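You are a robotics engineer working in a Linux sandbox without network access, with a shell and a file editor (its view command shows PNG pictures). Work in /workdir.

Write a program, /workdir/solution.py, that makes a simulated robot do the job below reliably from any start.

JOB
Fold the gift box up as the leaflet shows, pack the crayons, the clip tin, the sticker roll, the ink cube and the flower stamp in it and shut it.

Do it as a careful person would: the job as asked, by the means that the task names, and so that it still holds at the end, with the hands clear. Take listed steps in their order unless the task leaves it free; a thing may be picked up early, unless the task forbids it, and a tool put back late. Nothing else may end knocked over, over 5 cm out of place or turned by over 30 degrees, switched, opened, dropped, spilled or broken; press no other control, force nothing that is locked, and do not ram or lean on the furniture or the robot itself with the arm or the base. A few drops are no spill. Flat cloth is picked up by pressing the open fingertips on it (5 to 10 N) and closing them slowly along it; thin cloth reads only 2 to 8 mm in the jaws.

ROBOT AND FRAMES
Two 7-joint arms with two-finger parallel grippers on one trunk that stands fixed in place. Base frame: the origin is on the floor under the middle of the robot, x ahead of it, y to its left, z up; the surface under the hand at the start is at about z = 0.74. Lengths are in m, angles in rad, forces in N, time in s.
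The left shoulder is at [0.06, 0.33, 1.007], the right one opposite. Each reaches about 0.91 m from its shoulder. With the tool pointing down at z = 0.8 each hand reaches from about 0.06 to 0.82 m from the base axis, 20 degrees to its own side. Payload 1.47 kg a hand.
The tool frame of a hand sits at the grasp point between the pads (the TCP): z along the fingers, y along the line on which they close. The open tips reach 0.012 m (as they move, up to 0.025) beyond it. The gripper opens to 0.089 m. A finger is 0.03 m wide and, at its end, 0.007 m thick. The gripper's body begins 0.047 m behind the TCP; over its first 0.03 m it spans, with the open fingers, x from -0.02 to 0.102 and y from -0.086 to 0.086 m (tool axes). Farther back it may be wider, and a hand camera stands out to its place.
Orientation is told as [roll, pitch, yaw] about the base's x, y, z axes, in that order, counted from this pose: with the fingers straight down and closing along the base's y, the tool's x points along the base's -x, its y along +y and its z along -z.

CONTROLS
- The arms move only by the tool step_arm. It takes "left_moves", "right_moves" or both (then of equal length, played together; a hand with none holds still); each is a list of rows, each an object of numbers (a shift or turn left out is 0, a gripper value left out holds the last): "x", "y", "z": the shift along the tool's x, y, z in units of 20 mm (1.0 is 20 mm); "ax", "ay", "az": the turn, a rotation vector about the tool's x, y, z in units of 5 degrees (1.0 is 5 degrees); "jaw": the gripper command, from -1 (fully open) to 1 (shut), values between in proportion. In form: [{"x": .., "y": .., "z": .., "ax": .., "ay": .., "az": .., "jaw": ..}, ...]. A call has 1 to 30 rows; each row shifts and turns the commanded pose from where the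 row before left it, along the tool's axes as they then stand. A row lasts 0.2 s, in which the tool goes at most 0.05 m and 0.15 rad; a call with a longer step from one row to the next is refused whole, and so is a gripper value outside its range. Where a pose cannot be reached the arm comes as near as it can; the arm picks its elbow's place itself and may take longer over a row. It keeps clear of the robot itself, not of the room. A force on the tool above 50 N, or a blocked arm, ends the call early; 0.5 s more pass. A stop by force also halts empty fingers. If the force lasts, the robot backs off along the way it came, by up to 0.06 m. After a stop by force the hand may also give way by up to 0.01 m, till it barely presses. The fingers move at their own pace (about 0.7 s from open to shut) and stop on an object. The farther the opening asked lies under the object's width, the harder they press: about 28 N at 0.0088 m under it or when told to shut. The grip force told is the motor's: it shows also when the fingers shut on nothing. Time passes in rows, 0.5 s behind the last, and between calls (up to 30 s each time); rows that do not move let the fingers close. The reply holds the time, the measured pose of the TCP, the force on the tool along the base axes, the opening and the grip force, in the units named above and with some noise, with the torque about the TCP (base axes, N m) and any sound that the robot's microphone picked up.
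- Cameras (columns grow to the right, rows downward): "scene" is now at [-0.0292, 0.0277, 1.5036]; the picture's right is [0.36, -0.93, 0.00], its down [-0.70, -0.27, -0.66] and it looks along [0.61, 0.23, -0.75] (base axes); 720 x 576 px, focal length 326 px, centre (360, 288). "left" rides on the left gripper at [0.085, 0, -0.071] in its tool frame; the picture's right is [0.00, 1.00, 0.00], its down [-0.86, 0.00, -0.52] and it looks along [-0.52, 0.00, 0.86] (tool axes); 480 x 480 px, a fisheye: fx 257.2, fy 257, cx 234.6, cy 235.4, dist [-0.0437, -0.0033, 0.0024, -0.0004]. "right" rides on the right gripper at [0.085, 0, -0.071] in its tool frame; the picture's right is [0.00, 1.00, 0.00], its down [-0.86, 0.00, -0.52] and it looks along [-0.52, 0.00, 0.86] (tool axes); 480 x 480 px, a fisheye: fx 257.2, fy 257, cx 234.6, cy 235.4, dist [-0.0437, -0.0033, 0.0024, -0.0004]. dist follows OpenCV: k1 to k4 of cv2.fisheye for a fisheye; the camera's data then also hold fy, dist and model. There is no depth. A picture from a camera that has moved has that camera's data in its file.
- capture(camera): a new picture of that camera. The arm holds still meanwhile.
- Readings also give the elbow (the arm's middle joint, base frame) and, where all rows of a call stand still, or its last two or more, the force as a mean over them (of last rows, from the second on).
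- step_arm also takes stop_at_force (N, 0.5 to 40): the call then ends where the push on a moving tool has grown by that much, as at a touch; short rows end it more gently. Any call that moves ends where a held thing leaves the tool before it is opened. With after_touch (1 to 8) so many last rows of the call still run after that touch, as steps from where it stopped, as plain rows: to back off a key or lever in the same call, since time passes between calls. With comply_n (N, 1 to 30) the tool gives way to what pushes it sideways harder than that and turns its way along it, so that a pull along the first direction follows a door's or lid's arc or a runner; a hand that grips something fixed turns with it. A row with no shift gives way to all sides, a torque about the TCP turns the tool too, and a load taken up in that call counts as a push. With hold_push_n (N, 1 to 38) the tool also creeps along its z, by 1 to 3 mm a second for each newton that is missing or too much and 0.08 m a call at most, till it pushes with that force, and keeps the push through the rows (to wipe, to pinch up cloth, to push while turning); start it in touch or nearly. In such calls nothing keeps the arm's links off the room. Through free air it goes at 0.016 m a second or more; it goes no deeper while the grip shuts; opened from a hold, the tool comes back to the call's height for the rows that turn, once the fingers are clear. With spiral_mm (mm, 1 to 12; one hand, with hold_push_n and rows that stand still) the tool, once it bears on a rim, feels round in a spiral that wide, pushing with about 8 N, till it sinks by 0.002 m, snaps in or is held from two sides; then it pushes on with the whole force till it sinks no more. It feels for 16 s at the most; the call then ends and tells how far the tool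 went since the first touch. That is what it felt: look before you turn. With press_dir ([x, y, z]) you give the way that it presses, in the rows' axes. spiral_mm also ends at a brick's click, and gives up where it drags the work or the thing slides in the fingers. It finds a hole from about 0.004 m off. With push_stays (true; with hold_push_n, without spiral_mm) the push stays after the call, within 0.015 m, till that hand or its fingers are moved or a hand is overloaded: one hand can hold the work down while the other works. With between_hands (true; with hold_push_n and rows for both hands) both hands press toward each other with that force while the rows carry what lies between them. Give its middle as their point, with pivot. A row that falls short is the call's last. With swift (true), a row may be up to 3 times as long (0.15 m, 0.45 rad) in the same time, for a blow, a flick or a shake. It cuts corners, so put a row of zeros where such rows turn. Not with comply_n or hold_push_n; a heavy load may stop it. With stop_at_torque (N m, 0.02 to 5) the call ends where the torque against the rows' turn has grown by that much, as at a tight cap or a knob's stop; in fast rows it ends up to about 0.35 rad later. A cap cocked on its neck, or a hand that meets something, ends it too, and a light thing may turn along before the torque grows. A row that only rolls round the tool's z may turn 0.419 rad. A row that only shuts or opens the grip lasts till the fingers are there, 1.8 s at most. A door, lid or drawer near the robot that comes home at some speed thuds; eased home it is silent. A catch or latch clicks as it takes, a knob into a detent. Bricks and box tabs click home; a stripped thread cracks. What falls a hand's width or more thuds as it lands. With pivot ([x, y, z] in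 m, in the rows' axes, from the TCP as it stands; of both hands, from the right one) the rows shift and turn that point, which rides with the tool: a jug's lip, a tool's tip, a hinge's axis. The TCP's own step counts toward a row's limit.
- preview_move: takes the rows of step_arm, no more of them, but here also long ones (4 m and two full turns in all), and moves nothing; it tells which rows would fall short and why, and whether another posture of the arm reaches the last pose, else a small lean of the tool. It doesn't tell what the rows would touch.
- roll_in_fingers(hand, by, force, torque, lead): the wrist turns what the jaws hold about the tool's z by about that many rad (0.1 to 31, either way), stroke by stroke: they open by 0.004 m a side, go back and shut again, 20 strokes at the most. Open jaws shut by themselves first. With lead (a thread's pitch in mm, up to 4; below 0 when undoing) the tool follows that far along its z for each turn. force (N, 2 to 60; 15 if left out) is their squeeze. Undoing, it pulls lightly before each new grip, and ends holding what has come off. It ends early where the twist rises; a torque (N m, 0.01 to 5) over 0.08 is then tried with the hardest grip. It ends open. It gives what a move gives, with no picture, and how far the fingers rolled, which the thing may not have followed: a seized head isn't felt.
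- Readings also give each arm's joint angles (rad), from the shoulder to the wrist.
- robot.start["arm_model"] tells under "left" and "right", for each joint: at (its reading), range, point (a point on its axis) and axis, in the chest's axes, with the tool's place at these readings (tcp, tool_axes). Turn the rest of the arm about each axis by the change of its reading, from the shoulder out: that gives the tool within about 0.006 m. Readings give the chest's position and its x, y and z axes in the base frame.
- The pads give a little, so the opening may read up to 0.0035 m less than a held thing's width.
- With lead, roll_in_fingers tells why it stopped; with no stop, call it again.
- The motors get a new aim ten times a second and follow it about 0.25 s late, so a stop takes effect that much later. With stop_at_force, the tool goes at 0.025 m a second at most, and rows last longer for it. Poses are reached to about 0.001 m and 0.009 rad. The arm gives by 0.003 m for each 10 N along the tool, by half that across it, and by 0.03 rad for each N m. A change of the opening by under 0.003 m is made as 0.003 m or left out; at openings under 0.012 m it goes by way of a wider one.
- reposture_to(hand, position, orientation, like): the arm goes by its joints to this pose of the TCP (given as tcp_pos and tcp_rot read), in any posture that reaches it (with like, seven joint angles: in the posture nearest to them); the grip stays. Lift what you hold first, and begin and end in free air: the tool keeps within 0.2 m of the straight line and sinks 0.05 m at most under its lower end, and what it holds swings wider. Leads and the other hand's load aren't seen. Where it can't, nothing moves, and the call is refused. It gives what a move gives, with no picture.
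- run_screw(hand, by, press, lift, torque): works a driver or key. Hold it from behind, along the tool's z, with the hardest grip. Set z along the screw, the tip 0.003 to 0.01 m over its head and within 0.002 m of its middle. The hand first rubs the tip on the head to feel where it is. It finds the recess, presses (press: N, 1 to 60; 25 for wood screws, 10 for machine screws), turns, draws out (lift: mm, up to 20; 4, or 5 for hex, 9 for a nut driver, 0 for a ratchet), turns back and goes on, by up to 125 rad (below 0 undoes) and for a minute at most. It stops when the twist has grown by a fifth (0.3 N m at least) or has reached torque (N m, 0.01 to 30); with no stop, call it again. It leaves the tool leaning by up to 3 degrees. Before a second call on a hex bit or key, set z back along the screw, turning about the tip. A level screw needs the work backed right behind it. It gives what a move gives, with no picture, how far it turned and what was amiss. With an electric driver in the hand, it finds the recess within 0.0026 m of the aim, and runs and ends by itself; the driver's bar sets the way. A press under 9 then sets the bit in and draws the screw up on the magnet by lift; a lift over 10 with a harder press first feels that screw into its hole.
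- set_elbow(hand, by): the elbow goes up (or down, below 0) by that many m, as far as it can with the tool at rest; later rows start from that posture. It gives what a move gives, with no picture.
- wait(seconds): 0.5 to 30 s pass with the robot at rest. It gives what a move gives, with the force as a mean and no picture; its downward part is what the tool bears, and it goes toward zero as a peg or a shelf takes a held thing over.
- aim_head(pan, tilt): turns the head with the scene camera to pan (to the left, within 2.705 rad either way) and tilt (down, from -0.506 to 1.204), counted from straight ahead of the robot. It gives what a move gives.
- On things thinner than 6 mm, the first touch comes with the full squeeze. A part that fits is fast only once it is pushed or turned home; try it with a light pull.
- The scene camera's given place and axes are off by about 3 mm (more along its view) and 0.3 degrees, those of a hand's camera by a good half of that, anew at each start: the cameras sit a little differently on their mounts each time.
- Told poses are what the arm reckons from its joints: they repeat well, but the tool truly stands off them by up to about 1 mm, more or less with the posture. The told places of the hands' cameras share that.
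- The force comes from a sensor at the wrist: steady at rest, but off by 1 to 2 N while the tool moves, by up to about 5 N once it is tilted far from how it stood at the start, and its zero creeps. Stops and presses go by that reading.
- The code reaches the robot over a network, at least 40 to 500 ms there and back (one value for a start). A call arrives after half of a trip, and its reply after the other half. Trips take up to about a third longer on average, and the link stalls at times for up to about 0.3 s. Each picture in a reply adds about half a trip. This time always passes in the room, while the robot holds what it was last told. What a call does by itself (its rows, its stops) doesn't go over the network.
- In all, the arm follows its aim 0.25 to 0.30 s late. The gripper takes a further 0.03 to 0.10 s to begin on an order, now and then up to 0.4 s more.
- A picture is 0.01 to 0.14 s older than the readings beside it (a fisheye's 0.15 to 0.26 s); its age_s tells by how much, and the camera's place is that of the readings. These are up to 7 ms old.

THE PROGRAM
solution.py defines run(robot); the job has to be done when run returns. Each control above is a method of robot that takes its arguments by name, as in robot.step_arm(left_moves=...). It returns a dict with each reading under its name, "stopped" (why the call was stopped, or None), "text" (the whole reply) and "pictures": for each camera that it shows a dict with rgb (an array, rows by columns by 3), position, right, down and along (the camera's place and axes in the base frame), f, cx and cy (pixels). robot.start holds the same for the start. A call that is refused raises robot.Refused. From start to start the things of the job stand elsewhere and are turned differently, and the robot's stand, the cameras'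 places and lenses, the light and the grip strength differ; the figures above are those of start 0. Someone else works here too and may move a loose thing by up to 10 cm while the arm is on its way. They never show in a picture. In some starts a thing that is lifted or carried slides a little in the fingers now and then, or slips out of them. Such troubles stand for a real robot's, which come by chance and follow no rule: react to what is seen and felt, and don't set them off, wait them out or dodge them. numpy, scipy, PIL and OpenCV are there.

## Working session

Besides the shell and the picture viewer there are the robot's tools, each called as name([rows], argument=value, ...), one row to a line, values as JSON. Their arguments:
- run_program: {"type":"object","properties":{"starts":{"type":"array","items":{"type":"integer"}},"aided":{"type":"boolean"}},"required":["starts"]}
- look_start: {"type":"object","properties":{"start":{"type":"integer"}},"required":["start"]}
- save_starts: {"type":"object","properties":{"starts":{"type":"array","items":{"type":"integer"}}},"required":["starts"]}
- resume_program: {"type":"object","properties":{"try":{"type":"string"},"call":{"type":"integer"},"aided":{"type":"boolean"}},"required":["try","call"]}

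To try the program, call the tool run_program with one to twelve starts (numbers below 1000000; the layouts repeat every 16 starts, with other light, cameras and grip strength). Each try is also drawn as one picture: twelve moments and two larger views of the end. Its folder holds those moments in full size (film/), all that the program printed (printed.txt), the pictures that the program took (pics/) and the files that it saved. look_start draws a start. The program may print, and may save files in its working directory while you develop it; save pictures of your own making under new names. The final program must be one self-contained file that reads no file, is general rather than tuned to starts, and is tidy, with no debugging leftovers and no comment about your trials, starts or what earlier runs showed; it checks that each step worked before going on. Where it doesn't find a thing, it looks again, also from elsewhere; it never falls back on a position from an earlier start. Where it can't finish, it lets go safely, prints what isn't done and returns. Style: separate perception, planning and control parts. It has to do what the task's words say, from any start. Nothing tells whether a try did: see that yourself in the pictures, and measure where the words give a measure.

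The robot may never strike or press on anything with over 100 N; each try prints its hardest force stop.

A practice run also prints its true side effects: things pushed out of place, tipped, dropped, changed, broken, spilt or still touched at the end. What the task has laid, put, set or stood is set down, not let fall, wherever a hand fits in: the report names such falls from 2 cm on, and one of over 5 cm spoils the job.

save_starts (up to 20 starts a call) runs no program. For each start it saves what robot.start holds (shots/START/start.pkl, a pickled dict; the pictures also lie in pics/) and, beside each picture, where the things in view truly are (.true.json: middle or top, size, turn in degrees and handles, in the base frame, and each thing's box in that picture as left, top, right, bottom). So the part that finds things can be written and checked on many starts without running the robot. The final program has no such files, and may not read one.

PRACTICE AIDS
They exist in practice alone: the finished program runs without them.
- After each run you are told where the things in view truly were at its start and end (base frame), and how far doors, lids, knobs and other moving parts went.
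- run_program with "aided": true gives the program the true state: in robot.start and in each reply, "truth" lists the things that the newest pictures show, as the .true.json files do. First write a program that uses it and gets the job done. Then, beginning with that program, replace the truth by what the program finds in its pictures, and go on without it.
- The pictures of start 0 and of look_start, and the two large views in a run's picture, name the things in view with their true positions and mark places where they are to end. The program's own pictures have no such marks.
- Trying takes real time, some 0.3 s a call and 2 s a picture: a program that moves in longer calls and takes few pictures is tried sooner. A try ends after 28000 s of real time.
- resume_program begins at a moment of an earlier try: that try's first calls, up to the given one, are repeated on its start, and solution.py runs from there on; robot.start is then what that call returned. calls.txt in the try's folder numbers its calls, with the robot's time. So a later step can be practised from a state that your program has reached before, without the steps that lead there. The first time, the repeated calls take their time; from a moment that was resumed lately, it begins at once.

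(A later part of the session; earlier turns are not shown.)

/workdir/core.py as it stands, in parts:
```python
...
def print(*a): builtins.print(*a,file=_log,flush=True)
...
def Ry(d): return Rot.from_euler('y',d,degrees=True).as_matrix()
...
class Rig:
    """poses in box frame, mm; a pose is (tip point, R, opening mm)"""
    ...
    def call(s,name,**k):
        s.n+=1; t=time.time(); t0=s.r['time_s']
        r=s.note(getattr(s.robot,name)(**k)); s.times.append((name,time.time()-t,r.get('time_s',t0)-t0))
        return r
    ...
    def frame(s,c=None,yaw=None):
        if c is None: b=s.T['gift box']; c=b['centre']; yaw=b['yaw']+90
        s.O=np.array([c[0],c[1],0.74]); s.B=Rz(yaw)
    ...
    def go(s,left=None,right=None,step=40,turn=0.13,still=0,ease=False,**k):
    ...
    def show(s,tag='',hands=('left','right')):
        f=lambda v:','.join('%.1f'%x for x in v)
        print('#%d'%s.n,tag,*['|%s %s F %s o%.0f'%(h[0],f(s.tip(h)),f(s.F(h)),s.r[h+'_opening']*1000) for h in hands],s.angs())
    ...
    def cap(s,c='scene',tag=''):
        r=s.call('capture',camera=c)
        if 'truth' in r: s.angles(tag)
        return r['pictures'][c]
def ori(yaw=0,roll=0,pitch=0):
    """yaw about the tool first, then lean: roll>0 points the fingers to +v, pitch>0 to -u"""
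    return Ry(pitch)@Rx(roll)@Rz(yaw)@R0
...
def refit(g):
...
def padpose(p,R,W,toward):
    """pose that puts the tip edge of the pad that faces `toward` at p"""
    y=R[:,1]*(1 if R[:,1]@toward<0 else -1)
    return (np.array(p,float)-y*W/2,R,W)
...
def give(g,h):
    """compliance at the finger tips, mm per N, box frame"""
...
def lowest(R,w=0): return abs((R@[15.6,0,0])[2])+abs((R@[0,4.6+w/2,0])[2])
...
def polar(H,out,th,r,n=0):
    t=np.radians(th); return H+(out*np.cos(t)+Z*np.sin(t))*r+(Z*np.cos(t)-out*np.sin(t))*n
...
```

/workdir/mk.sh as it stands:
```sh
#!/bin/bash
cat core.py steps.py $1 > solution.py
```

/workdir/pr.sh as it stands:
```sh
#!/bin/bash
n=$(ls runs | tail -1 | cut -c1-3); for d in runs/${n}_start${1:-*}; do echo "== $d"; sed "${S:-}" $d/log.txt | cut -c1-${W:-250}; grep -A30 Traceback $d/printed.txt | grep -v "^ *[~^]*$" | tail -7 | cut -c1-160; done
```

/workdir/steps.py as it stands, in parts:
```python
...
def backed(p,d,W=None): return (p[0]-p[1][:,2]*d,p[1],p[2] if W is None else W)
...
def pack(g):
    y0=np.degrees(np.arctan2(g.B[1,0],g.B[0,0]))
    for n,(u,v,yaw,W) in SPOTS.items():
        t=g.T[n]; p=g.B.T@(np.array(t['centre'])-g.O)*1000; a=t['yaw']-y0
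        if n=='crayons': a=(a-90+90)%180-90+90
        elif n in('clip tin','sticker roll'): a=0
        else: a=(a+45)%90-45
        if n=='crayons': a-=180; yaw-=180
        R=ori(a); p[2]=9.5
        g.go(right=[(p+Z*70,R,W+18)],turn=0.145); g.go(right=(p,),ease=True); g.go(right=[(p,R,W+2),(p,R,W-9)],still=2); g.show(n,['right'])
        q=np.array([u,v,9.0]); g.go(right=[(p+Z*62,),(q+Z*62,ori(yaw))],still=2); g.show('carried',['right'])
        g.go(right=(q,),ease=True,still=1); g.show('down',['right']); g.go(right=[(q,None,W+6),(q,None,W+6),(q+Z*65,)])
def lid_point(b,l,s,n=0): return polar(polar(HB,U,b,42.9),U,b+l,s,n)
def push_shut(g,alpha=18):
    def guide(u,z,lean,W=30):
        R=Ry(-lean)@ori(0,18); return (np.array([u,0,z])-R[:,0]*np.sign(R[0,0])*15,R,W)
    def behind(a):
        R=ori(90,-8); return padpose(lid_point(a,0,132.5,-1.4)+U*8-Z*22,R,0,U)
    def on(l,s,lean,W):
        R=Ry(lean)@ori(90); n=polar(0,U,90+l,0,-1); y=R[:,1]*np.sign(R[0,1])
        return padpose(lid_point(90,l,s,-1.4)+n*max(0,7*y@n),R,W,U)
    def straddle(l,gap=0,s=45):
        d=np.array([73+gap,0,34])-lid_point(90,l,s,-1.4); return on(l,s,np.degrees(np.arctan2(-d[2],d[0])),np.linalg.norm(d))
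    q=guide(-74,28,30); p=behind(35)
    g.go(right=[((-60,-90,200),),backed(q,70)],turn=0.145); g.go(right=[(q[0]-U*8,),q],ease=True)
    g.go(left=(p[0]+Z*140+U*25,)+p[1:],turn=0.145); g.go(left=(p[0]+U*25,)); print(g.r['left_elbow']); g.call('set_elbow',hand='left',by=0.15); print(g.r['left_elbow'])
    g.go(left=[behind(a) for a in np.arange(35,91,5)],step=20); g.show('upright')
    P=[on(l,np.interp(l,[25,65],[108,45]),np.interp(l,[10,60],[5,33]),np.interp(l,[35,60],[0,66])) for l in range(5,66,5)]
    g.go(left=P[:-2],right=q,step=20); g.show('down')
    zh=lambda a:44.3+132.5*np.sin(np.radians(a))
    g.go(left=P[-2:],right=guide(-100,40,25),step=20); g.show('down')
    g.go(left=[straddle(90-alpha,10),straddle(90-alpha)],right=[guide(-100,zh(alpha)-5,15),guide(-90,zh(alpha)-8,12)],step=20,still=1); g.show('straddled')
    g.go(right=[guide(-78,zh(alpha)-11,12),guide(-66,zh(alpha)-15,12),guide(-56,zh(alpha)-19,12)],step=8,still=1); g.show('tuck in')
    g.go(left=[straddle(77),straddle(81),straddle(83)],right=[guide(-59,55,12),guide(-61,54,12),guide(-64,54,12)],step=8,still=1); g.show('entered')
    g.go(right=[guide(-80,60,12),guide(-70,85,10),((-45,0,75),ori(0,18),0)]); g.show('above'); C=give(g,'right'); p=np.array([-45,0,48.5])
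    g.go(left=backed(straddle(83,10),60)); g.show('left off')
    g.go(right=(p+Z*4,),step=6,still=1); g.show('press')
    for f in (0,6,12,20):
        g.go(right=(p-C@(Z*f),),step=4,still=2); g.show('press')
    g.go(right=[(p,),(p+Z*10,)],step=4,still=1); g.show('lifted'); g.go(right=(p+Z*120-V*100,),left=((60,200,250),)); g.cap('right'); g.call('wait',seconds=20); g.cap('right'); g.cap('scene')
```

```bash
cd /workdir; S='s/ e[LR][BF]=[0-9]*//g; s/ [FIT]=[0-9]*//g; s/ S[LR]=[0-9]*//g' ./pr.sh
```

```text
== runs/044_start13
#1  | B=85 Lid=76 lid flap=99 wL=93 wR=92 box -8,2,1 y0 t0
#1 start |l 61.6,-3.8,48.8 F 1.6,-1.6,11.2 o49 |r -71.3,0.8,51.7 F -0.1,1.0,2.8 o30 | B=85 Lid=76 lid flap=99 wL=93 wR=92 box 0,0,1 y0 t0
#2 in |l 57.0,-2.8,41.1 F -0.8,-1.6,11.2 o51 |r -72.4,0.7,51.5 F -2.1,0.9,2.4 o30 | B=86 Lid=84 lid flap=101 wL=92 wR=92 box 0,0,1 y0 t0
#3 in |l 57.5,-2.6,41.2 F -1.1,-1.8,12.2 o52 |r -72.1,0.7,51.4 F -2.9,0.6,3.0 o30 | B=86 Lid=84 lid flap=101 wL=92 wR=92 box 0,0,1 y0 t0
#4 in |l 57.3,-2.5,40.8 F -1.6,-0.2,14.0 o52 |r -71.6,0.6,51.3 F -4.1,0.1,3.3 o30 | B=86 Lid=84 lid flap=101 wL=92 wR=92 box 0,0,1 y0 t0
#5 in |l 56.8,-2.5,40.3 F -2.5,-0.1,16.3 o52 |r -71.2,0.6,51.3 F -3.4,0.4,3.1 o30 | B=86 Lid=84 lid flap=101 wL=92 wR=92 box 1,0,1 y0 t0
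#6 in |l 57.5,-2.4,40.0 F -2.4,0.0,16.8 o52 |r -70.6,0.6,51.1 F -2.9,0.6,2.9 o30 | B=86 Lid=84 lid flap=101 wR=92 box 1,0,1 y0 t0
#7 in |l 57.3,-2.4,39.4 F -3.5,0.2,18.0 o53 |r -70.3,0.7,51.3 F -2.4,1.2,1.8 o30 | B=86 Lid=85 lid flap=102 wR=91 box 2,0,1 y0 t0
#8 above |l 56.0,-1.8,33.3 F -0.1,-0.6,6.0 o51 |r -45.1,-1.1,89.4 F 0.8,-0.1,-0.5 o0 | B=88 Lid=95 lid flap=85 wR=91 box 3,0,1 y0 t0
#9 press |l 56.0,-1.7,33.3 F 0.1,-0.7,5.9 o51 |r -45.6,-1.1,56.2 F 0.2,0.4,0.3 o0 | B=88 Lid=95 lid flap=85 wR=91 box 3,1,1 y0 t0
#10 left off |l 86.1,-2.7,93.5 F 0.1,-0.2,-0.3 o49 |r -45.4,-0.9,56.4 F 0.3,0.4,0.3 o0 | B=88 Lid=95 lid flap=85 wR=91 box 3,1,1 y0 t0
#11 press |l 86.0,-2.6,93.4 F 0.0,-0.3,-0.2 o49 |r -45.4,-0.8,52.2 F 0.3,0.4,0.2 o0 | B=88 Lid=95 lid flap=85 wR=91 box 3,1,1 y0 t0
#12 press |l 86.0,-2.7,93.3 F 0.1,-0.5,-0.1 o49 |r -45.3,-2.6,47.6 F 0.4,0.4,0.2 o0 | B=88 Lid=95 lid flap=85 wR=91 box 3,1,1 y0 t0
#13 press |l 86.0,-2.6,93.3 F 0.1,-0.3,-0.2 o49 |r -45.3,-3.9,43.1 F 0.4,0.3,0.2 o0 | B=88 Lid=95 lid flap=85 wR=91 box 3,1,1 y0 t0
#14 press |l 86.0,-2.6,93.4 F 0.2,-0.3,-0.2 o49 |r -45.1,-5.0,41.1 F -0.1,1.7,4.0 o0 | B=88 Lid=95 lid flap=85 wR=91 box 3,1,1 y0 t0
#15 lifted |l 86.0,-2.6,93.3 F 0.1,-0.4,-0.2 o49 |r -45.0,-0.7,62.4 F 0.3,0.2,0.2 o0 | B=88 Lid=95 lid flap=85 wR=91 box 3,1,1 y0 t0
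#17  | Lid=95 lid flap=85 wR=91 box 3,1,1 y0 t0
#19  | Lid=95 lid flap=85 wR=91 box 3,1,1 y0 t0
#20  | Lid=95 lid flap=85 wR=91 box 3,1,1 y0 t0
```

```bash
cd /workdir; python3 - <<'EOF'
s=open('steps.py').read()
i=s.index('def push_shut')
s=s[:i]+'''def push_shut(g):
    def guide(u,z,lean,W=24):
        R=Ry(-lean)@ori(0,18); return (np.array([u,0,z+lowest(ori(0,18),W)])-R[:,0]*np.sign(R[0,0])*15,R,W)
    def behind(a):
        R=ori(90,-8); return padpose(lid_point(a,0,132.5,-1.4)+U*8-Z*22,R,0,U)
    def on(l,s,lean,W=68):
        R=Ry(lean)@ori(90); n=polar(0,U,90+l,0,-1); y=R[:,1]*np.sign(R[0,1])
        return padpose(lid_point(90,l,s,-1.4)+n*max(0,7*y@n),R,W,U)
    def straddle(l,f):
        p=on(l,62,np.degrees(np.arccos((74-lid_point(90,l,62,-1.4)[0])/68))); return (p[0]-C@(Z*f),)+p[1:]
    q=guide(-74,22,18); p=behind(35)
    g.go(right=[((-60,-90,200),),backed(q,70)],turn=0.145); g.go(right=[(q[0]-U*8,),q],ease=True)
    g.go(left=(p[0]+Z*140+U*25,)+p[1:],turn=0.145); g.go(left=(p[0]+U*25,)); g.call('set_elbow',hand='left',by=0.15)
    g.go(left=[behind(a) for a in np.arange(35,91,5)],step=20); g.show('upright')
    ls=(0,20,35,50,58,64)
    g.go(left=[on(l,np.interp(l,ls,(108,105,88,68,60,56)),np.interp(l,ls,(5,12,20,26,29,29)),min(68,l*17/5)) for l in range(4,65,4)],step=20); g.show('down'); C=give(g,'left')
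    g.go(left=straddle(64,3),step=4,still=1); g.show('straddled')
    g.go(right=[guide(-92,35,15),guide(-92,72,10),guide(-82,70,10)],step=20); g.show('ready')
    g.go(right=[guide(-75,60,10),guide(-68,53,10),guide(-59,49,10)],step=6,still=1); g.show('tuck in')
    for l,f in ((70,5),(75,6),(80,6)):
        g.go(left=straddle(l,f),step=4,still=1); g.show('lowered')
    g.go(right=[guide(-80,55,10),guide(-90,110,10)]); g.show('R off')
    for l,f in ((85,7),(90,8)):
        g.go(left=straddle(l,f),step=4,still=1); g.show('lowered')
    p=straddle(90,0); g.go(left=[p,(p[0]+U*5+Z*8,),(p[0]+U*25+Z*70,)],step=15); g.show('left off')
    g.go(right=((-20,-170,200),ori(),0),left=((60,200,250),)); g.cap('right'); g.call('wait',seconds=20); g.cap('right'); g.cap('scene')
'''
s=s.replace("""        t=g.T[n]; p=g.B.T""","""        g.go(right=((20,-170,200),ori(),60),turn=0.145); g.cap('right'); t=g.T[n]; p=g.B.T""").replace("q=np.array([u,v,9.0])","q=np.array([u,v,8.0])")
open('steps.py','w').write(s)
EOF
cat > e13.py <<'EOF'
def run(robot):
    g=Rig(robot); g.cap('scene'); g.frame(); refit(g); pack(g); g.cap('right'); refit(g); push_shut(g)
EOF
./mk.sh e13.py
```

```text
(no output)
```

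resume_program(try="038_start13", call=119, aided=true)

```text
start 13: the program ran to its end; ended at 500 s after 65 calls; force stops 0; side effects: none; picture: runs/045_start13/film.png
truly, at the start (base frame, m): gift box middle [0.464, 0.218, 0.741], turned -97.0 degrees; crayons middle [0.618, -0.143, 0.753], turned -122.0 degrees; gift box inside top [0.466, 0.218, 0.743], turned -97.0 degrees; clip tin middle [0.506, -0.033, 0.753], turned -108.0 degrees; sticker roll middle [0.53, -0.148, 0.753], turned -118.0 degrees; ink cube middle [0.464, -0.113, 0.753], turned -124.0 degrees; flower stamp middle [0.572, -0.068, 0.754], turned -110.0 degrees; gift box front wall middle [0.372, 0.229, 0.741], turned to -0.0 degrees (shut 90.0, open 0.0); gift box left side middle [0.477, 0.331, 0.741], turned to 0.0 degrees (shut 90.0, open 0.0); gift box wall top middle [0.347, 0.232, 0.741], turned to -0.0 degrees (shut 90.0, open 0.0); gift box back wall middle [0.557, 0.208, 0.741], turned to -0.0 degrees (shut 90.0, open 0.0); gift box inner wall middle [0.323, 0.234, 0.741], turned to 0.0 degrees (shut 90.0, open 0.0); gift box left front ear middle [0.382, 0.341, 0.741], turned to -0.0 degrees (shut 90.0, open 0.0); gift box right side middle [0.451, 0.106, 0.741], turned to 0.0 degrees (shut 90.0, open 0.0); gift box left back ear middle [0.569, 0.32, 0.741], turned to 0.0 degrees (shut 90.0, open 0.0); gift box right front ear middle [0.357, 0.117, 0.741], turned to -0.0 degrees (shut 90.0, open 0.0)
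truly, at the end (base frame, m): gift box middle [0.423, 0.201, 0.741], turned -91.0 degrees; crayons middle [0.4, 0.241, 0.752], turned -91.0 degrees; gift box inside top [0.424, 0.201, 0.743], turned -91.0 degrees; clip tin middle [0.393, 0.159, 0.752], turned -106.0 degrees; sticker roll middle [0.592, -0.116, 0.753], turned -124.0 degrees; ink cube middle [0.456, 0.197, 0.752], turned -91.0 degrees; flower stamp middle [0.455, 0.145, 0.753], turned -91.0 degrees; gift box right lid wing middle [0.49, 0.113, 0.84], turned to 91.7 degrees (shut 90.0, open 0.0); gift box lid flap middle [0.481, 0.2, 0.916], turned to 43.7 degrees (shut 90.0, open 0.0); gift box left lid wing middle [0.494, 0.286, 0.84], turned to 92.2 degrees (shut 90.0, open 0.0); gift box right side middle [0.421, 0.109, 0.763], turned to 88.8 degrees (shut 90.0, open 0.0); gift box lid middle [0.508, 0.199, 0.841], turned to 49.4 degrees (shut 90.0, open 0.0); gift box right back ear middle [0.491, 0.132, 0.763], turned to 86.9 degrees (shut 90.0, open 0.0); gift box wall top middle [0.354, 0.203, 0.785], turned to 82.0 degrees (shut 90.0, open 0.0); gift box inner wall middle [0.358, 0.203, 0.764], turned to 96.9 degrees (shut 90.0, open 0.0); gift box front wall middle [0.351, 0.203, 0.763], turned to 89.4 degrees (shut 90.0, open 0.0)
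truly, parts that move: gift box front wall turns from 90 (shut) to 0 (open) degrees: -0 at the start, -0 to 89.4 on the way, 89.4 at the end; gift box left side turns from 90 (shut) to 0 (open) degrees: 0 at the start, 0 to 89.4 on the way, 89.4 at the end; gift box wall top turns from 90 (shut) to 0 (open) degrees: -0 at the start, -0 to 82 on the way, 82 at the end; gift box back wall turns from 90 (shut) to 0 (open) degrees: -0 at the start, -0 to 90.6 on the way, 65.6 at the end; gift box inner wall turns from 90 (shut) to 0 (open) degrees: 0 at the start, 0 to 96.9 on the way, 96.9 at the end; gift box left front ear turns from 90 (shut) to 0 (open) degrees: -0 at the start, -0 to -0 on the way, -0 at the end; gift box right side turns from 90 (shut) to 0 (open) degrees: 0 at the start, 0 to 88.8 on the way, 88.8 at the end; gift box left back ear turns from 90 (shut) to 0 (open) degrees: 0 at the start, 0 to 90.2 on the way, 89.9 at the end
```

```bash
cd /workdir; S='s/ e[LR][BF]=[0-9]*//g; s/ [FIT]=[0-9]*//g; s/ S[LR]=[0-9]*//g' ./pr.sh
```

```text
== runs/045_start13
#1  | B=43 lid flap=56 wR=92 box 432,202,1 y-2 t0
#3  | B=43 lid flap=56 wR=92 box 0,-0,1 y-2 t0
#6 crayons |r 200.2,-337.7,10.2 F 0.2,0.2,0.0 o38 | wL=93 wR=92 box 0,-0,1 y-2 t0
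#7 carried |r -24.9,39.6,70.5 F 0.1,0.2,-0.3 o38 | B=43 wL=93 box 0,-0,1 y-2 t0
#8 down |r -24.7,39.3,7.8 F 0.2,0.2,-0.2 o38 | B=43 wL=93 box 0,-0,1 y-2 t0
#11  | B=43 lid flap=56 wR=92 box 0,-0,1 y-2 t0
#14 clip tin |r 83.5,-232.8,10.8 F 0.2,0.2,-0.5 o45 | B=43 lid flap=56 wR=92 box 0,-0,1 y-2 t0
#15 carried |r -28.9,-43.3,70.4 F 0.5,0.3,-0.2 o45 | B=43 wR=92 box 0,-0,1 y-2 t0
#16 down |r -28.9,-43.4,8.7 F 0.3,0.3,-0.2 o45 | B=43 wR=92 box 0,-0,1 y-2 t0
#19  | B=43 lid flap=56 wR=92 box 0,-0,1 y-2 t0
#22 sticker roll |r 112.0,-346.9,10.9 F 0.3,0.1,0.0 o31 | wL=93 wR=92 box 0,-0,1 y-2 t0
#23 carried |r 31.8,50.5,71.5 F 0.4,0.0,-0.1 o31 | B=43 wL=93 box 0,-0,1 y-2 t0
#24 down |r 31.1,50.2,8.8 F 0.3,0.2,0.2 o31 | B=43 wL=93 box 0,-0,1 y-2 t0
#27  | B=43 lid flap=56 wR=92 box 0,-0,1 y-2 t0
#30 ink cube |r 44.5,-314.8,11.2 F 0.2,0.2,0.0 o34 | B=43 wL=93 wR=92 box 0,-0,1 y-2 t0
#31 carried |r 31.7,-5.1,70.7 F 0.3,0.2,-0.2 o34 | B=43 box 0,-0,1 y-2 t0
#32 down |r 32.1,-4.8,9.2 F 0.3,0.1,-0.1 o34 | B=43 box 0,-0,1 y-2 t0
#35  | B=43 lid flap=56 wR=92 box 0,-0,1 y-2 t0
#38 flower stamp |r 150.8,-264.8,10.9 F 0.1,0.2,0.0 o32 | B=43 lid flap=56 wL=93 wR=92 box 0,-0,1 y-2 t0
#39 carried |r 31.5,-56.0,71.0 F 0.3,0.3,-0.2 o32 | B=43 wR=92 box 0,-0,1 y-2 t0
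#40 down |r 31.5,-55.9,9.2 F 0.4,0.3,0.0 o32 | B=43 wR=92 box 0,-0,1 y-2 t0
#42  | B=43 wR=92 box 0,-0,1 y-2 t0
#48 upright |l 81.1,0.9,155.0 F 0.3,0.3,-0.5 o0 |r -88.9,-1.1,24.0 F 0.1,0.7,-0.1 o24 | Lid=6 lid flap=56 wL=93 wR=92 box 0,-0,2 y-2 t1
#49 down |l 51.7,0.8,54.5 F -0.6,-0.2,2.8 o68 |r -88.8,-1.1,24.0 F 0.3,0.6,0.0 o24 | B=91 Lid=62 lid flap=55 wR=92 box 0,-0,1 y-1 t0
#50 straddled |l 45.1,2.0,54.1 F 1.2,-0.2,1.1 o68 |r -89.5,-1.0,24.0 F -1.6,0.6,-0.1 o24 | B=91 Lid=63 lid flap=55 wR=92 box -1,1,1 y-1 t0
#51 ready |l 44.7,1.6,54.1 F 0.1,-0.9,1.4 o68 |r -98.0,-0.4,74.2 F 0.3,0.4,0.1 o24 | B=91 Lid=62 lid flap=55 wR=92 box -3,1,1 y-1 t0
#52 tuck in |l 45.4,1.8,55.0 F 1.4,-0.8,2.9 o68 |r -75.5,-0.4,52.5 F -2.5,2.1,-0.2 o24 | B=90 Lid=62 lid flap=92 wR=92 box -3,1,1 y-1 t0
#53 lowered |l 45.5,1.7,54.0 F 0.7,0.4,10.7 o70 |r -76.3,-1.6,50.9 F -3.0,1.4,-1.3 o24 | B=84 Lid=71 lid flap=86 wR=92 box -3,1,1 y-1 t0
#54 lowered |l 43.6,1.2,53.5 F -1.8,1.6,17.1 o71 |r -76.8,-2.1,50.4 F -3.5,0.9,-1.6 o24 | B=84 Lid=72 lid flap=86 wR=92 box -2,-0,1 y-1 t0
#55 lowered |l 43.4,1.0,46.7 F 0.0,-0.6,11.4 o70 |r -75.9,-2.0,50.8 F -2.8,0.7,-1.4 o24 | B=85 Lid=76 lid flap=94 wR=92 box -1,-0,1 y-1 t0
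   stopped 56 stopped in row 3 (left hand): the held thing left the tool; the commanded pose is now the measured one
#57 R off |l 40.9,0.5,41.3 F 0.5,1.2,1.5 o67 |r -104.2,0.4,112.2 F 0.3,0.5,0.0 o24 | B=91 Lid=80 lid flap=55 wL=92 wR=92 box -8,-0,1 y-1 t0
#58 lowered |l 41.3,-0.2,38.3 F 1.1,0.3,4.3 o67 |r -104.3,0.4,112.3 F 0.2,0.5,0.1 o24 | B=91 Lid=84 lid flap=47 wL=92 wR=92 box -9,-1,1 y-1 t0
#59 lowered |l 41.9,0.1,36.9 F -0.5,0.7,11.4 o68 |r -104.7,0.3,112.4 F 0.1,0.5,0.0 o24 | B=90 Lid=86 lid flap=33 wL=92 wR=92 box -9,-1,1 y-1 t0
#60 left off |l 66.7,-1.2,104.2 F -0.1,0.2,0.3 o67 |r -104.6,0.3,112.3 F 0.2,0.5,0.2 o24 | B=66 Lid=59 lid flap=44 wL=92 wR=92 box -9,-1,1 y-1 t0
#62  | Lid=49 lid flap=44 wL=92 wR=92 box -9,-1,1 y-1 t0
#64  | Lid=49 lid flap=44 wL=92 wR=92 box -9,-1,1 y-1 t0
#65  | Lid=49 lid flap=44 wL=92 wR=92 box -9,-1,1 y-1 t0
```

```bash
cd /workdir; python3 - <<'EOF'
s=open('steps.py').read()
a=s.index("    g.go(right=[guide(-92,35,15)"); b=s.index("    for l,f in ((85,7)")
s=s[:a]+'''    g.go(right=[guide(-92,35,15),guide(-94,92,5),guide(-86,92,5)],step=20); g.show('ready')
    g.go(right=[guide(-77,83,5),guide(-67,75,5),guide(-57,70,5),guide(-49,68,5)],step=6,still=1); g.show('tuck in')
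    for l,f,u,z in ((69,4,-53,58),(74,5,-57,50),(78,6,-60,49),(81,6,-62,49)):
        g.go(left=straddle(l,f),right=guide(u,z,5),step=4,still=1); g.show('lowered')
    g.go(right=[guide(-80,55,10),guide(-90,110,10)]); g.show('R off')
'''+s[b:]
open('steps.py','w').write(s)
EOF
cat > e13.py <<'EOF'
def run(robot):
    g=Rig(robot); g.cap('scene'); g.frame(); refit(g); push_shut(g)
EOF
./mk.sh e13.py
```

```text
(no output)
```

resume_program(try="045_start13", call=161, aided=true)

```text
start 13: the program ran to its end; ended at 500 s after 24 calls; force stops 0; side effects: none; picture: runs/046_start13/film.png
truly, at the start (base frame, m): gift box middle [0.464, 0.218, 0.741], turned -97.0 degrees; crayons middle [0.618, -0.143, 0.753], turned -122.0 degrees; gift box inside top [0.466, 0.218, 0.743], turned -97.0 degrees; clip tin middle [0.506, -0.033, 0.753], turned -108.0 degrees; sticker roll middle [0.53, -0.148, 0.753], turned -118.0 degrees; ink cube middle [0.464, -0.113, 0.753], turned -124.0 degrees; flower stamp middle [0.572, -0.068, 0.754], turned -110.0 degrees; gift box front wall middle [0.372, 0.229, 0.741], turned to -0.0 degrees (shut 90.0, open 0.0); gift box left side middle [0.477, 0.331, 0.741], turned to 0.0 degrees (shut 90.0, open 0.0); gift box wall top middle [0.347, 0.232, 0.741], turned to -0.0 degrees (shut 90.0, open 0.0); gift box back wall middle [0.557, 0.208, 0.741], turned to -0.0 degrees (shut 90.0, open 0.0); gift box inner wall middle [0.323, 0.234, 0.741], turned to 0.0 degrees (shut 90.0, open 0.0); gift box left front ear middle [0.382, 0.341, 0.741], turned to -0.0 degrees (shut 90.0, open 0.0); gift box right side middle [0.451, 0.106, 0.741], turned to 0.0 degrees (shut 90.0, open 0.0); gift box left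 back ear middle [0.569, 0.32, 0.741], turned to 0.0 degrees (shut 90.0, open 0.0); gift box right front ear middle [0.357, 0.117, 0.741], turned to -0.0 degrees (shut 90.0, open 0.0)
truly, at the end (base frame, m): gift box middle [0.43, 0.202, 0.741], turned -91.0 degrees; crayons middle [0.406, 0.243, 0.752], turned -91.0 degrees; gift box inside top [0.431, 0.202, 0.743], turned -91.0 degrees; clip tin middle [0.399, 0.16, 0.752], turned -106.0 degrees; sticker roll middle [0.592, -0.116, 0.753], turned -124.0 degrees; ink cube middle [0.461, 0.198, 0.752], turned -91.0 degrees; flower stamp middle [0.461, 0.146, 0.753], turned -91.0 degrees; gift box right lid wing middle [0.431, 0.116, 0.766], turned to 91.7 degrees (shut 90.0, open 0.0); gift box right side middle [0.427, 0.111, 0.763], turned to 89.4 degrees (shut 90.0, open 0.0); gift box right back ear middle [0.495, 0.134, 0.763], turned to 91.5 degrees (shut 90.0, open 0.0); gift box lid middle [0.435, 0.202, 0.782], turned to 93.0 degrees (shut 90.0, open 0.0); gift box wall top middle [0.361, 0.204, 0.785], turned to 82.0 degrees (shut 90.0, open 0.0); gift box inner wall middle [0.365, 0.204, 0.764], turned to 96.9 degrees (shut 90.0, open 0.0); gift box lid flap middle [0.369, 0.204, 0.762], turned to 87.1 degrees (shut 90.0, open 0.0); gift box front wall middle [0.358, 0.204, 0.763], turned to 89.4 degrees (shut 90.0, open 0.0); gift box left lid wing middle [0.435, 0.289, 0.766], turned to 92.2 degrees (shut 90.0, open 0.0)
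truly, parts that move: gift box front wall turns from 90 (shut) to 0 (open) degrees: -0 at the start, -0 to 89.4 on the way, 89.4 at the end; gift box left side turns from 90 (shut) to 0 (open) degrees: 0 at the start, 0 to 89.4 on the way, 89.4 at the end; gift box wall top turns from 90 (shut) to 0 (open) degrees: -0 at the start, -0 to 82 on the way, 82 at the end; gift box back wall turns from 90 (shut) to 0 (open) degrees: -0 at the start, -0 to 90.6 on the way, 89.2 at the end; gift box inner wall turns from 90 (shut) to 0 (open) degrees: 0 at the start, 0 to 96.9 on the way, 96.9 at the end; gift box left front ear turns from 90 (shut) to 0 (open) degrees: -0 at the start, -0 to -0 on the way, -0 at the end; gift box right side turns from 90 (shut) to 0 (open) degrees: 0 at the start, 0 to 89.4 on the way, 89.4 at the end; gift box left back ear turns from 90 (shut) to 0 (open) degrees: 0 at the start, 0 to 90.1 on the way, 89.5 at the end
```

```bash
cd /workdir; S='s/ e[LR][BF]=[0-9]*//g; s/ [FIT]=[0-9]*//g; s/ S[LR]=[0-9]*//g' ./pr.sh
```

```text
== runs/046_start13
#1  | B=43 wR=92 box 432,202,1 y-2 t0
#7 upright |l 81.6,0.1,154.2 F 0.2,0.0,0.0 o0 |r -88.5,-0.7,22.3 F 0.1,0.4,0.1 o24 | Lid=6 lid flap=56 wL=93 wR=92 box 0,-0,2 y-2 t0
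#8 down |l 52.6,-0.3,53.5 F -0.6,-0.4,2.6 o68 |r -88.4,-0.8,22.4 F 0.4,0.5,0.0 o24 | B=91 Lid=63 lid flap=55 wR=92 box 1,-0,1 y-1 t0
#9 straddled |l 46.3,0.1,53.2 F 1.1,-0.1,1.4 o68 |r -89.1,-0.6,22.2 F -1.3,0.6,-0.2 o24 | B=91 Lid=63 lid flap=55 wR=92 box 0,-0,1 y-2 t0
#10 ready |l 46.0,-0.1,53.2 F 0.0,-0.3,1.3 o68 |r -100.9,-0.8,95.7 F 0.3,0.4,0.1 o24 | B=91 Lid=63 lid flap=55 wR=92 box -3,-0,1 y-2 t0
#11 tuck in |l 46.3,0.1,53.7 F 1.4,-0.1,2.7 o68 |r -64.9,-0.2,71.5 F -2.8,0.5,0.0 o24 | B=85 Lid=68 lid flap=113 wR=92 box -3,-0,1 y-2 t0
#12 lowered |l 44.5,0.1,51.0 F 1.5,0.1,2.8 o68 |r -68.2,-0.1,61.3 F -2.0,0.4,-0.3 o24 | B=85 Lid=73 lid flap=110 wR=92 box -3,-0,1 y-2 t0
#13 lowered |l 43.5,0.1,47.0 F 1.3,0.5,5.2 o68 |r -72.5,-0.1,53.2 F -2.1,0.5,-1.2 o24 | B=85 Lid=78 lid flap=105 wR=92 box -3,-0,1 y-2 t0
#14 lowered |l 42.2,-0.0,43.7 F 0.8,0.1,4.5 o68 |r -76.2,-0.2,52.2 F -2.1,0.6,-1.2 o24 | B=86 Lid=82 lid flap=97 wR=92 box -3,-0,1 y-2 t0
#15 lowered |l 42.3,-0.1,41.6 F 1.1,0.3,4.9 o68 |r -78.0,-0.3,52.2 F -2.4,0.4,-1.1 o24 | B=86 Lid=85 lid flap=91 wR=92 box -2,-0,1 y-2 t0
#16 R off |l 42.3,-0.0,40.6 F 1.0,0.2,2.7 o68 |r -104.6,-1.4,111.8 F -0.1,0.6,-0.2 o24 | B=86 Lid=86 lid flap=90 wL=92 wR=92 box -2,-0,1 y-1 t0
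#17 lowered |l 41.6,-0.1,37.0 F 0.6,-1.1,2.7 o68 |r -104.9,-0.2,112.1 F 0.1,0.6,0.1 o24 | B=87 Lid=89 wL=92 wR=92 box -2,-0,1 y-1 t0
#18 lowered |l 41.4,0.8,31.5 F 0.9,0.0,2.9 o68 |r -104.8,-0.2,112.1 F 0.2,0.5,0.2 o24 | B=89 Lid=93 wL=92 wR=92 box -2,-0,1 y-1 t0
#19 left off |l 67.9,0.6,104.4 F -0.1,-0.2,-0.1 o68 |r -104.9,-0.2,112.1 F 0.2,0.5,0.1 o24 | B=89 Lid=93 lid flap=87 wR=92 box -2,-0,1 y-1 t0
#21  | Lid=93 lid flap=87 wL=92 wR=92 box -2,-0,1 y-1 t0
#23  | Lid=93 lid flap=87 wL=92 wR=92 box -2,-0,1 y-1 t0
#24  | Lid=93 lid flap=87 wL=92 wR=92 box -2,-0,1 y-1 t0
```

```bash
cd /workdir; cat tmp/lay.py; ls tmp; cat lib0.py; grep -n "fold_side\|pinch_left\|slide(" e*.py | head -20
```

```text
import sys; sys.path.insert(0,'/workdir')
from lib0 import *
import glob
# top-down rectified scene pictures of all layouts
tiles=[]
for s in range(16):
    st=pickle.load(open(f'shots/{s}/start.pkl','rb')); cam=st['pictures']['scene']
    xs=np.linspace(1.0,0.1,360); ys=np.linspace(0.75,-0.45,480)
    P=np.stack([xs[:,None]+0*ys[None],ys[None]+0*xs[:,None],np.full((360,480),0.743)],-1)
    uv=project(cam,P).astype(np.float32)
    im=cv2.remap(np.ascontiguousarray(cam['rgb'][...,::-1]),uv[...,0],uv[...,1],cv2.INTER_LINEAR)
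    px=lambda x,y:(int((0.75-y)*400),int((1.0-x)*400))
    cv2.circle(im,px(0.06,-0.33),int(0.725*400),(0,0,255),1); cv2.circle(im,px(0.06,0.33),int(0.725*400),(0,255,0),1)
    for y in (0,0.2,0.4): cv2.line(im,px(0.1,y),px(0.13,y),(255,255,255),1)
    for x in (0.2,0.4,0.6,0.8): cv2.line(im,px(x,0.75),px(x,0.72),(255,255,255),1)
    cv2.putText(im,str(s),(20,25),0,0.8,(0,255,255),2); tiles.append(im)
    T={t['name']:t for t in json.load(open(f'shots/{s}/pics/000_scene.true.json'))['things']}
    print(s,[ (n,T[n]['centre'][:2],T[n]['yaw']) for n in T if n in('gift box','cream goods tray')])
cv2.imwrite('tmp/a.png',np.vstack([np.hstack(tiles[i:i+4]) for i in range(0,16,4)]))
a.png
fit.py
fit2.py
lay.py
rows.pkl
s.png
import numpy as np, cv2, pickle, json, time
from scipy.spatial.transform import Rotation as Rot
R0=np.diag([-1.,1.,-1.])
def rpy2R(r): return Rot.from_euler('xyz',r).as_matrix()@R0
def R2rpy(R): return Rot.from_matrix(R@R0.T).as_euler('xyz')
def ray(cam,uv):
    uv=np.atleast_2d(np.asarray(uv,float))
    x=(uv[:,0]-cam['cx'])/cam['f']; y=(uv[:,1]-cam['cy'])/cam.get('fy',cam['f'])
    if cam.get('model')=='fisheye':
        rd=np.hypot(x,y); th=rd.copy(); k=cam['dist']
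        for _ in range(8):
            t2=th*th; th=rd/(1+t2*(k[0]+t2*(k[1]+t2*(k[2]+t2*k[3]))))
        s=np.sin(th)/np.maximum(rd,1e-9); d=np.c_[x*s,y*s,np.cos(th)]
    else: d=np.c_[x,y,np.ones_like(x)]
    return d@np.array([cam['right'],cam['down'],cam['along']])
def onplane(cam,uv,z):
    d=ray(cam,uv); p=np.array(cam['position']); return p+d*((z-p[2])/d[:,2])[:,None]
def project(cam,P):
    P=np.asarray(P,float); sh=P.shape[:-1]
    q=(P.reshape(-1,3)-np.array(cam['position']))@np.array([cam['right'],cam['down'],cam['along']]).T
    if cam.get('model')=='fisheye':
        r=np.hypot(q[:,0],q[:,1]); th=np.arctan2(r,q[:,2]); k=cam['dist']; t2=th*th
        s=th*(1+t2*(k[0]+t2*(k[1]+t2*(k[2]+t2*k[3]))))/np.maximum(r,1e-9)
    else: s=1/np.maximum(q[:,2],1e-6)
    return np.c_[cam['cx']+cam['f']*q[:,0]*s,cam['cy']+cam.get('fy',cam['f'])*q[:,1]*s].reshape(sh+(2,))
e7.py:16:    slide(g,(edge+0.118,0.2),0)
e8.py:4:    slide(g,goal[:2],goal[2])
e8.py:5:    crease_right(g); pinch_left(g,goal); g.cap('scene')
e8.py:6:    o=fold_side(g,-1,round(ang(g,'right side'))); unpress(g,o,80)
e8.py:7:    fold_side(g,1,round(ang(g,'left side')))
```

```bash
cd /workdir; python3 tmp/lay.py >/dev/null; cat e8.py; cat e9.py; cat e10.py; cat e11.py; cat e12.py; python3 -c "
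import json
d=json.load(open('shots/13/pics/000_scene.true.json'))
print(d.keys()); 
for t in d['things']: print({k:v for k,v in t.items()})
" | cut -c1-330
```

```text
def run(robot):
    g=Rig(robot); g.frame(); goal=(0.43,0.215,-3)
    g.go(left=((0,60,200),ori(),85),right=((0,-200,200),ori(),0)); g.cap('scene')
    slide(g,goal[:2],goal[2])
    crease_right(g); pinch_left(g,goal); g.cap('scene')
    o=fold_side(g,-1,round(ang(g,'right side'))); unpress(g,o,80)
    fold_side(g,1,round(ang(g,'left side')))
    ears(g,1); unpress(g,'right',80)
    g.go(left=((0,45,80),ori(0,-15)),right=((0,-130,80),)); press(g,'left',(0,45),ori(0,-15),15)
    ears(g,-1); unpress(g,'left',80); g.cap('right'); g.cap('scene')
def run(robot):
    g=Rig(robot); g.cap('scene'); g.frame(); refit(g); g.w['left']=0
    L=wall_pose(0,u=10)
    sweep_front(g,L); g.cap('right'); g.cap('scene')
def over(g,sg,a0,forces,hold):
    h,o=('left','right')[::sg]; out=V*sg; H=out*91.6+Z*1.4; R=ori(0,-30*sg); Ro=ori(0,15*sg)
    g.go(**{h:(out*160+Z*80,R,0),o:(-out*40+Z*80,Ro,0)})
    press(g,o,-out*40,Ro,20)
    def at(th,r=38):
        if th<60:
            e=polar(H,out,th,42.9,-1.4); return e+out*4-Z*min(e[2]-3,11)
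        return polar(H,out,th,min(r,33+max(0,th-100)/6),-1.4)+out*4-Z*2.3
    g.go(**{h:[(out*150+Z*45,),(at(a0-10)+out*8,)]},ease=True); C=give(g,h)
    g.go(**{h:[(at(th)-C@(out*(3 if th<60 else 0))+C@polar(0,out,th,0,2),) for th in np.arange(a0,136,7)]},still=1); g.show('over',[h])
    for th,f in forces:
        g.go(**{h:(at(th)+C@polar(0,out,th,0,f),)},step=4,still=2); g.show('over %d'%f,[h])
    if hold: g.call('wait',seconds=hold); g.show('held',[h])
    g.go(**{h:[(at(th),) for th in np.arange(150,80,-15)]+[(out*115+Z*33,),(out*125+Z*70,)]},step=12); g.show('rest',[h])
    unpress(g,o,80)
def run(robot):
    g=Rig(robot); g.cap('scene'); g.frame(); refit(g)
    over(g,-1,24,[(142,8),(147,16),(152,24),(157,32),(161,38),(164,42)],0)
    over(g,1,47,[(142,8),(147,16)],25)
def run(robot):
    g=Rig(robot); g.cap('scene'); g.frame(); refit(g); g.w['left']=0
    L=wall_pose(0,u=10)
    sweep_front(g,L); seat(g); g.cap('scene'); refit(g)
    L=hold_front(g,1); g.cap('scene'); raise_lid(g,L); twist_wing(g,-1); g.cap('scene')
def run(robot):
    g=Rig(robot); g.cap('scene'); g.frame((0.4335,0.1995),-2.3); g.w['left']=0
    L=(np.array([-68.35,48,19]),ori(-90,-22))
    lid_flaps(g,L); g.go(right=((20,-170,200),ori(0),60),turn=0.145); g.cap('scene'); refit(g); push_shut(g)
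dict_keys(['time_s', 'things'])
{'name': 'gift box', 'centre': [0.464, 0.218, 0.741], 'size': [0.183, 0.143, 0.003], 'yaw': -97.0, 'tilt': 0, 'foot_top_z': [0.74, 0.743], 'box': [240, 283, 318, 333]}
{'name': 'crayons', 'centre': [0.618, -0.143, 0.753], 'size': [0.07, 0.038, 0.018], 'yaw': -122.0, 'tilt': 0, 'foot_top_z': [0.744, 0.762], 'box': [394, 252, 421, 273]}
{'name': 'gift box inside', 'top': [0.466, 0.218, 0.743], 'size': [0.156, 0.106], 'yaw': -97.0}
{'name': 'clip tin', 'centre': [0.506, -0.033, 0.753], 'size': [0.046, 0.046, 0.018], 'yaw': -108.0, 'tilt': 0, 'foot_top_z': [0.744, 0.762], 'box': [363, 285, 380, 301]}
{'name': 'sticker roll', 'centre': [0.53, -0.148, 0.753], 'size': [0.04, 0.038, 0.019], 'yaw': -118.0, 'tilt': 0, 'foot_top_z': [0.744, 0.763], 'box': [404, 278, 419, 293]}
{'name': 'ink cube', 'centre': [0.464, -0.113, 0.753], 'size': [0.034, 0.034, 0.019], 'yaw': -124.0, 'tilt': 0, 'foot_top_z': [0.744, 0.763], 'box': [392, 297, 410, 314]}
{'name': 'flower stamp', 'centre': [0.572, -0.068, 0.754], 'size': [0.032, 0.032, 0.02], 'yaw': -110.0, 'tilt': 0, 'foot_top_z': [0.744, 0.764], 'box': [376, 267, 390, 281]}
{'name': 'gift box front wall', 'centre': [0.372, 0.229, 0.741], 'moves': 'turns', 'axis': [0.11, 0.99, 0.0], 'pivot': [0.393, 0.226, 0.741], 'now': -0.0, 'shut_open': [90.0, 0.0], 'box': [233, 326, 308, 349]}
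{'name': 'gift box left side', 'centre': [0.477, 0.331, 0.741], 'moves': 'turns', 'axis': [0.99, -0.11, 0.0], 'pivot': [0.475, 0.309, 0.741], 'now': 0.0, 'shut_open': [90.0, 0.0], 'box': [224, 283, 256, 326]}
{'name': 'gift box wall top', 'centre': [0.347, 0.232, 0.741], 'moves': 'turns', 'axis': [0.11, 0.99, 0.0], 'pivot': [0.35, 0.231, 0.741], 'now': -0.0, 'shut_open': [90.0, 0.0], 'box': [234, 341, 303, 351]}
{'name': 'gift box back wall', 'centre': [0.557, 0.208, 0.741], 'moves': 'turns', 'axis': [-0.11, -0.99, 0.0], 'pivot': [0.535, 0.21, 0.741], 'now': -0.0, 'shut_open': [90.0, 0.0], 'box': [256, 272, 321, 289]}
{'name': 'gift box inner wall', 'centre': [0.323, 0.234, 0.741], 'handles': [[0.31, 0.236, 0.741]], 'moves': 'turns', 'axis': [0.11, 0.99, 0.0], 'pivot': [0.344, 0.232, 0.741], 'now': 0.0, 'shut_open': [90.0, 0.0], 'box': [230, 343, 302, 366]}
{'name': 'gift box left front ear', 'centre': [0.382, 0.341, 0.741], 'handles': [[0.361, 0.335, 0.741]], 'moves': 'turns', 'axis': [0.11, 0.99, 0.0], 'pivot': [0.409, 0.339, 0.741], 'now': -0.0, 'shut_open': [90.0, 0.0], 'box': [220, 324, 239, 344]}
{'name': 'gift box right side', 'centre': [0.451, 0.106, 0.741], 'moves': 'turns', 'axis': [-0.99, 0.11, 0.0], 'pivot': [0.454, 0.127, 0.741], 'now': 0.0, 'shut_open': [90.0, 0.0], 'box': [308, 290, 333, 334]}
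{'name': 'gift box left back ear', 'centre': [0.569, 0.32, 0.741], 'handles': [[0.586, 0.309, 0.741]], 'moves': 'turns', 'axis': [-0.11, -0.99, 0.0], 'pivot': [0.545, 0.323, 0.741], 'now': 0.0, 'shut_open': [90.0, 0.0], 'box': [242, 270, 260, 284]}
{'name': 'gift box right front ear', 'centre': [0.357, 0.117, 0.741], 'handles': [[0.336, 0.123, 0.741]], 'moves': 'turns', 'axis': [0.11, 0.99, 0.0], 'pivot': [0.384, 0.113, 0.741], 'now': -0.0, 'shut_open': [90.0, 0.0], 'box': [304, 332, 323, 353]}
```

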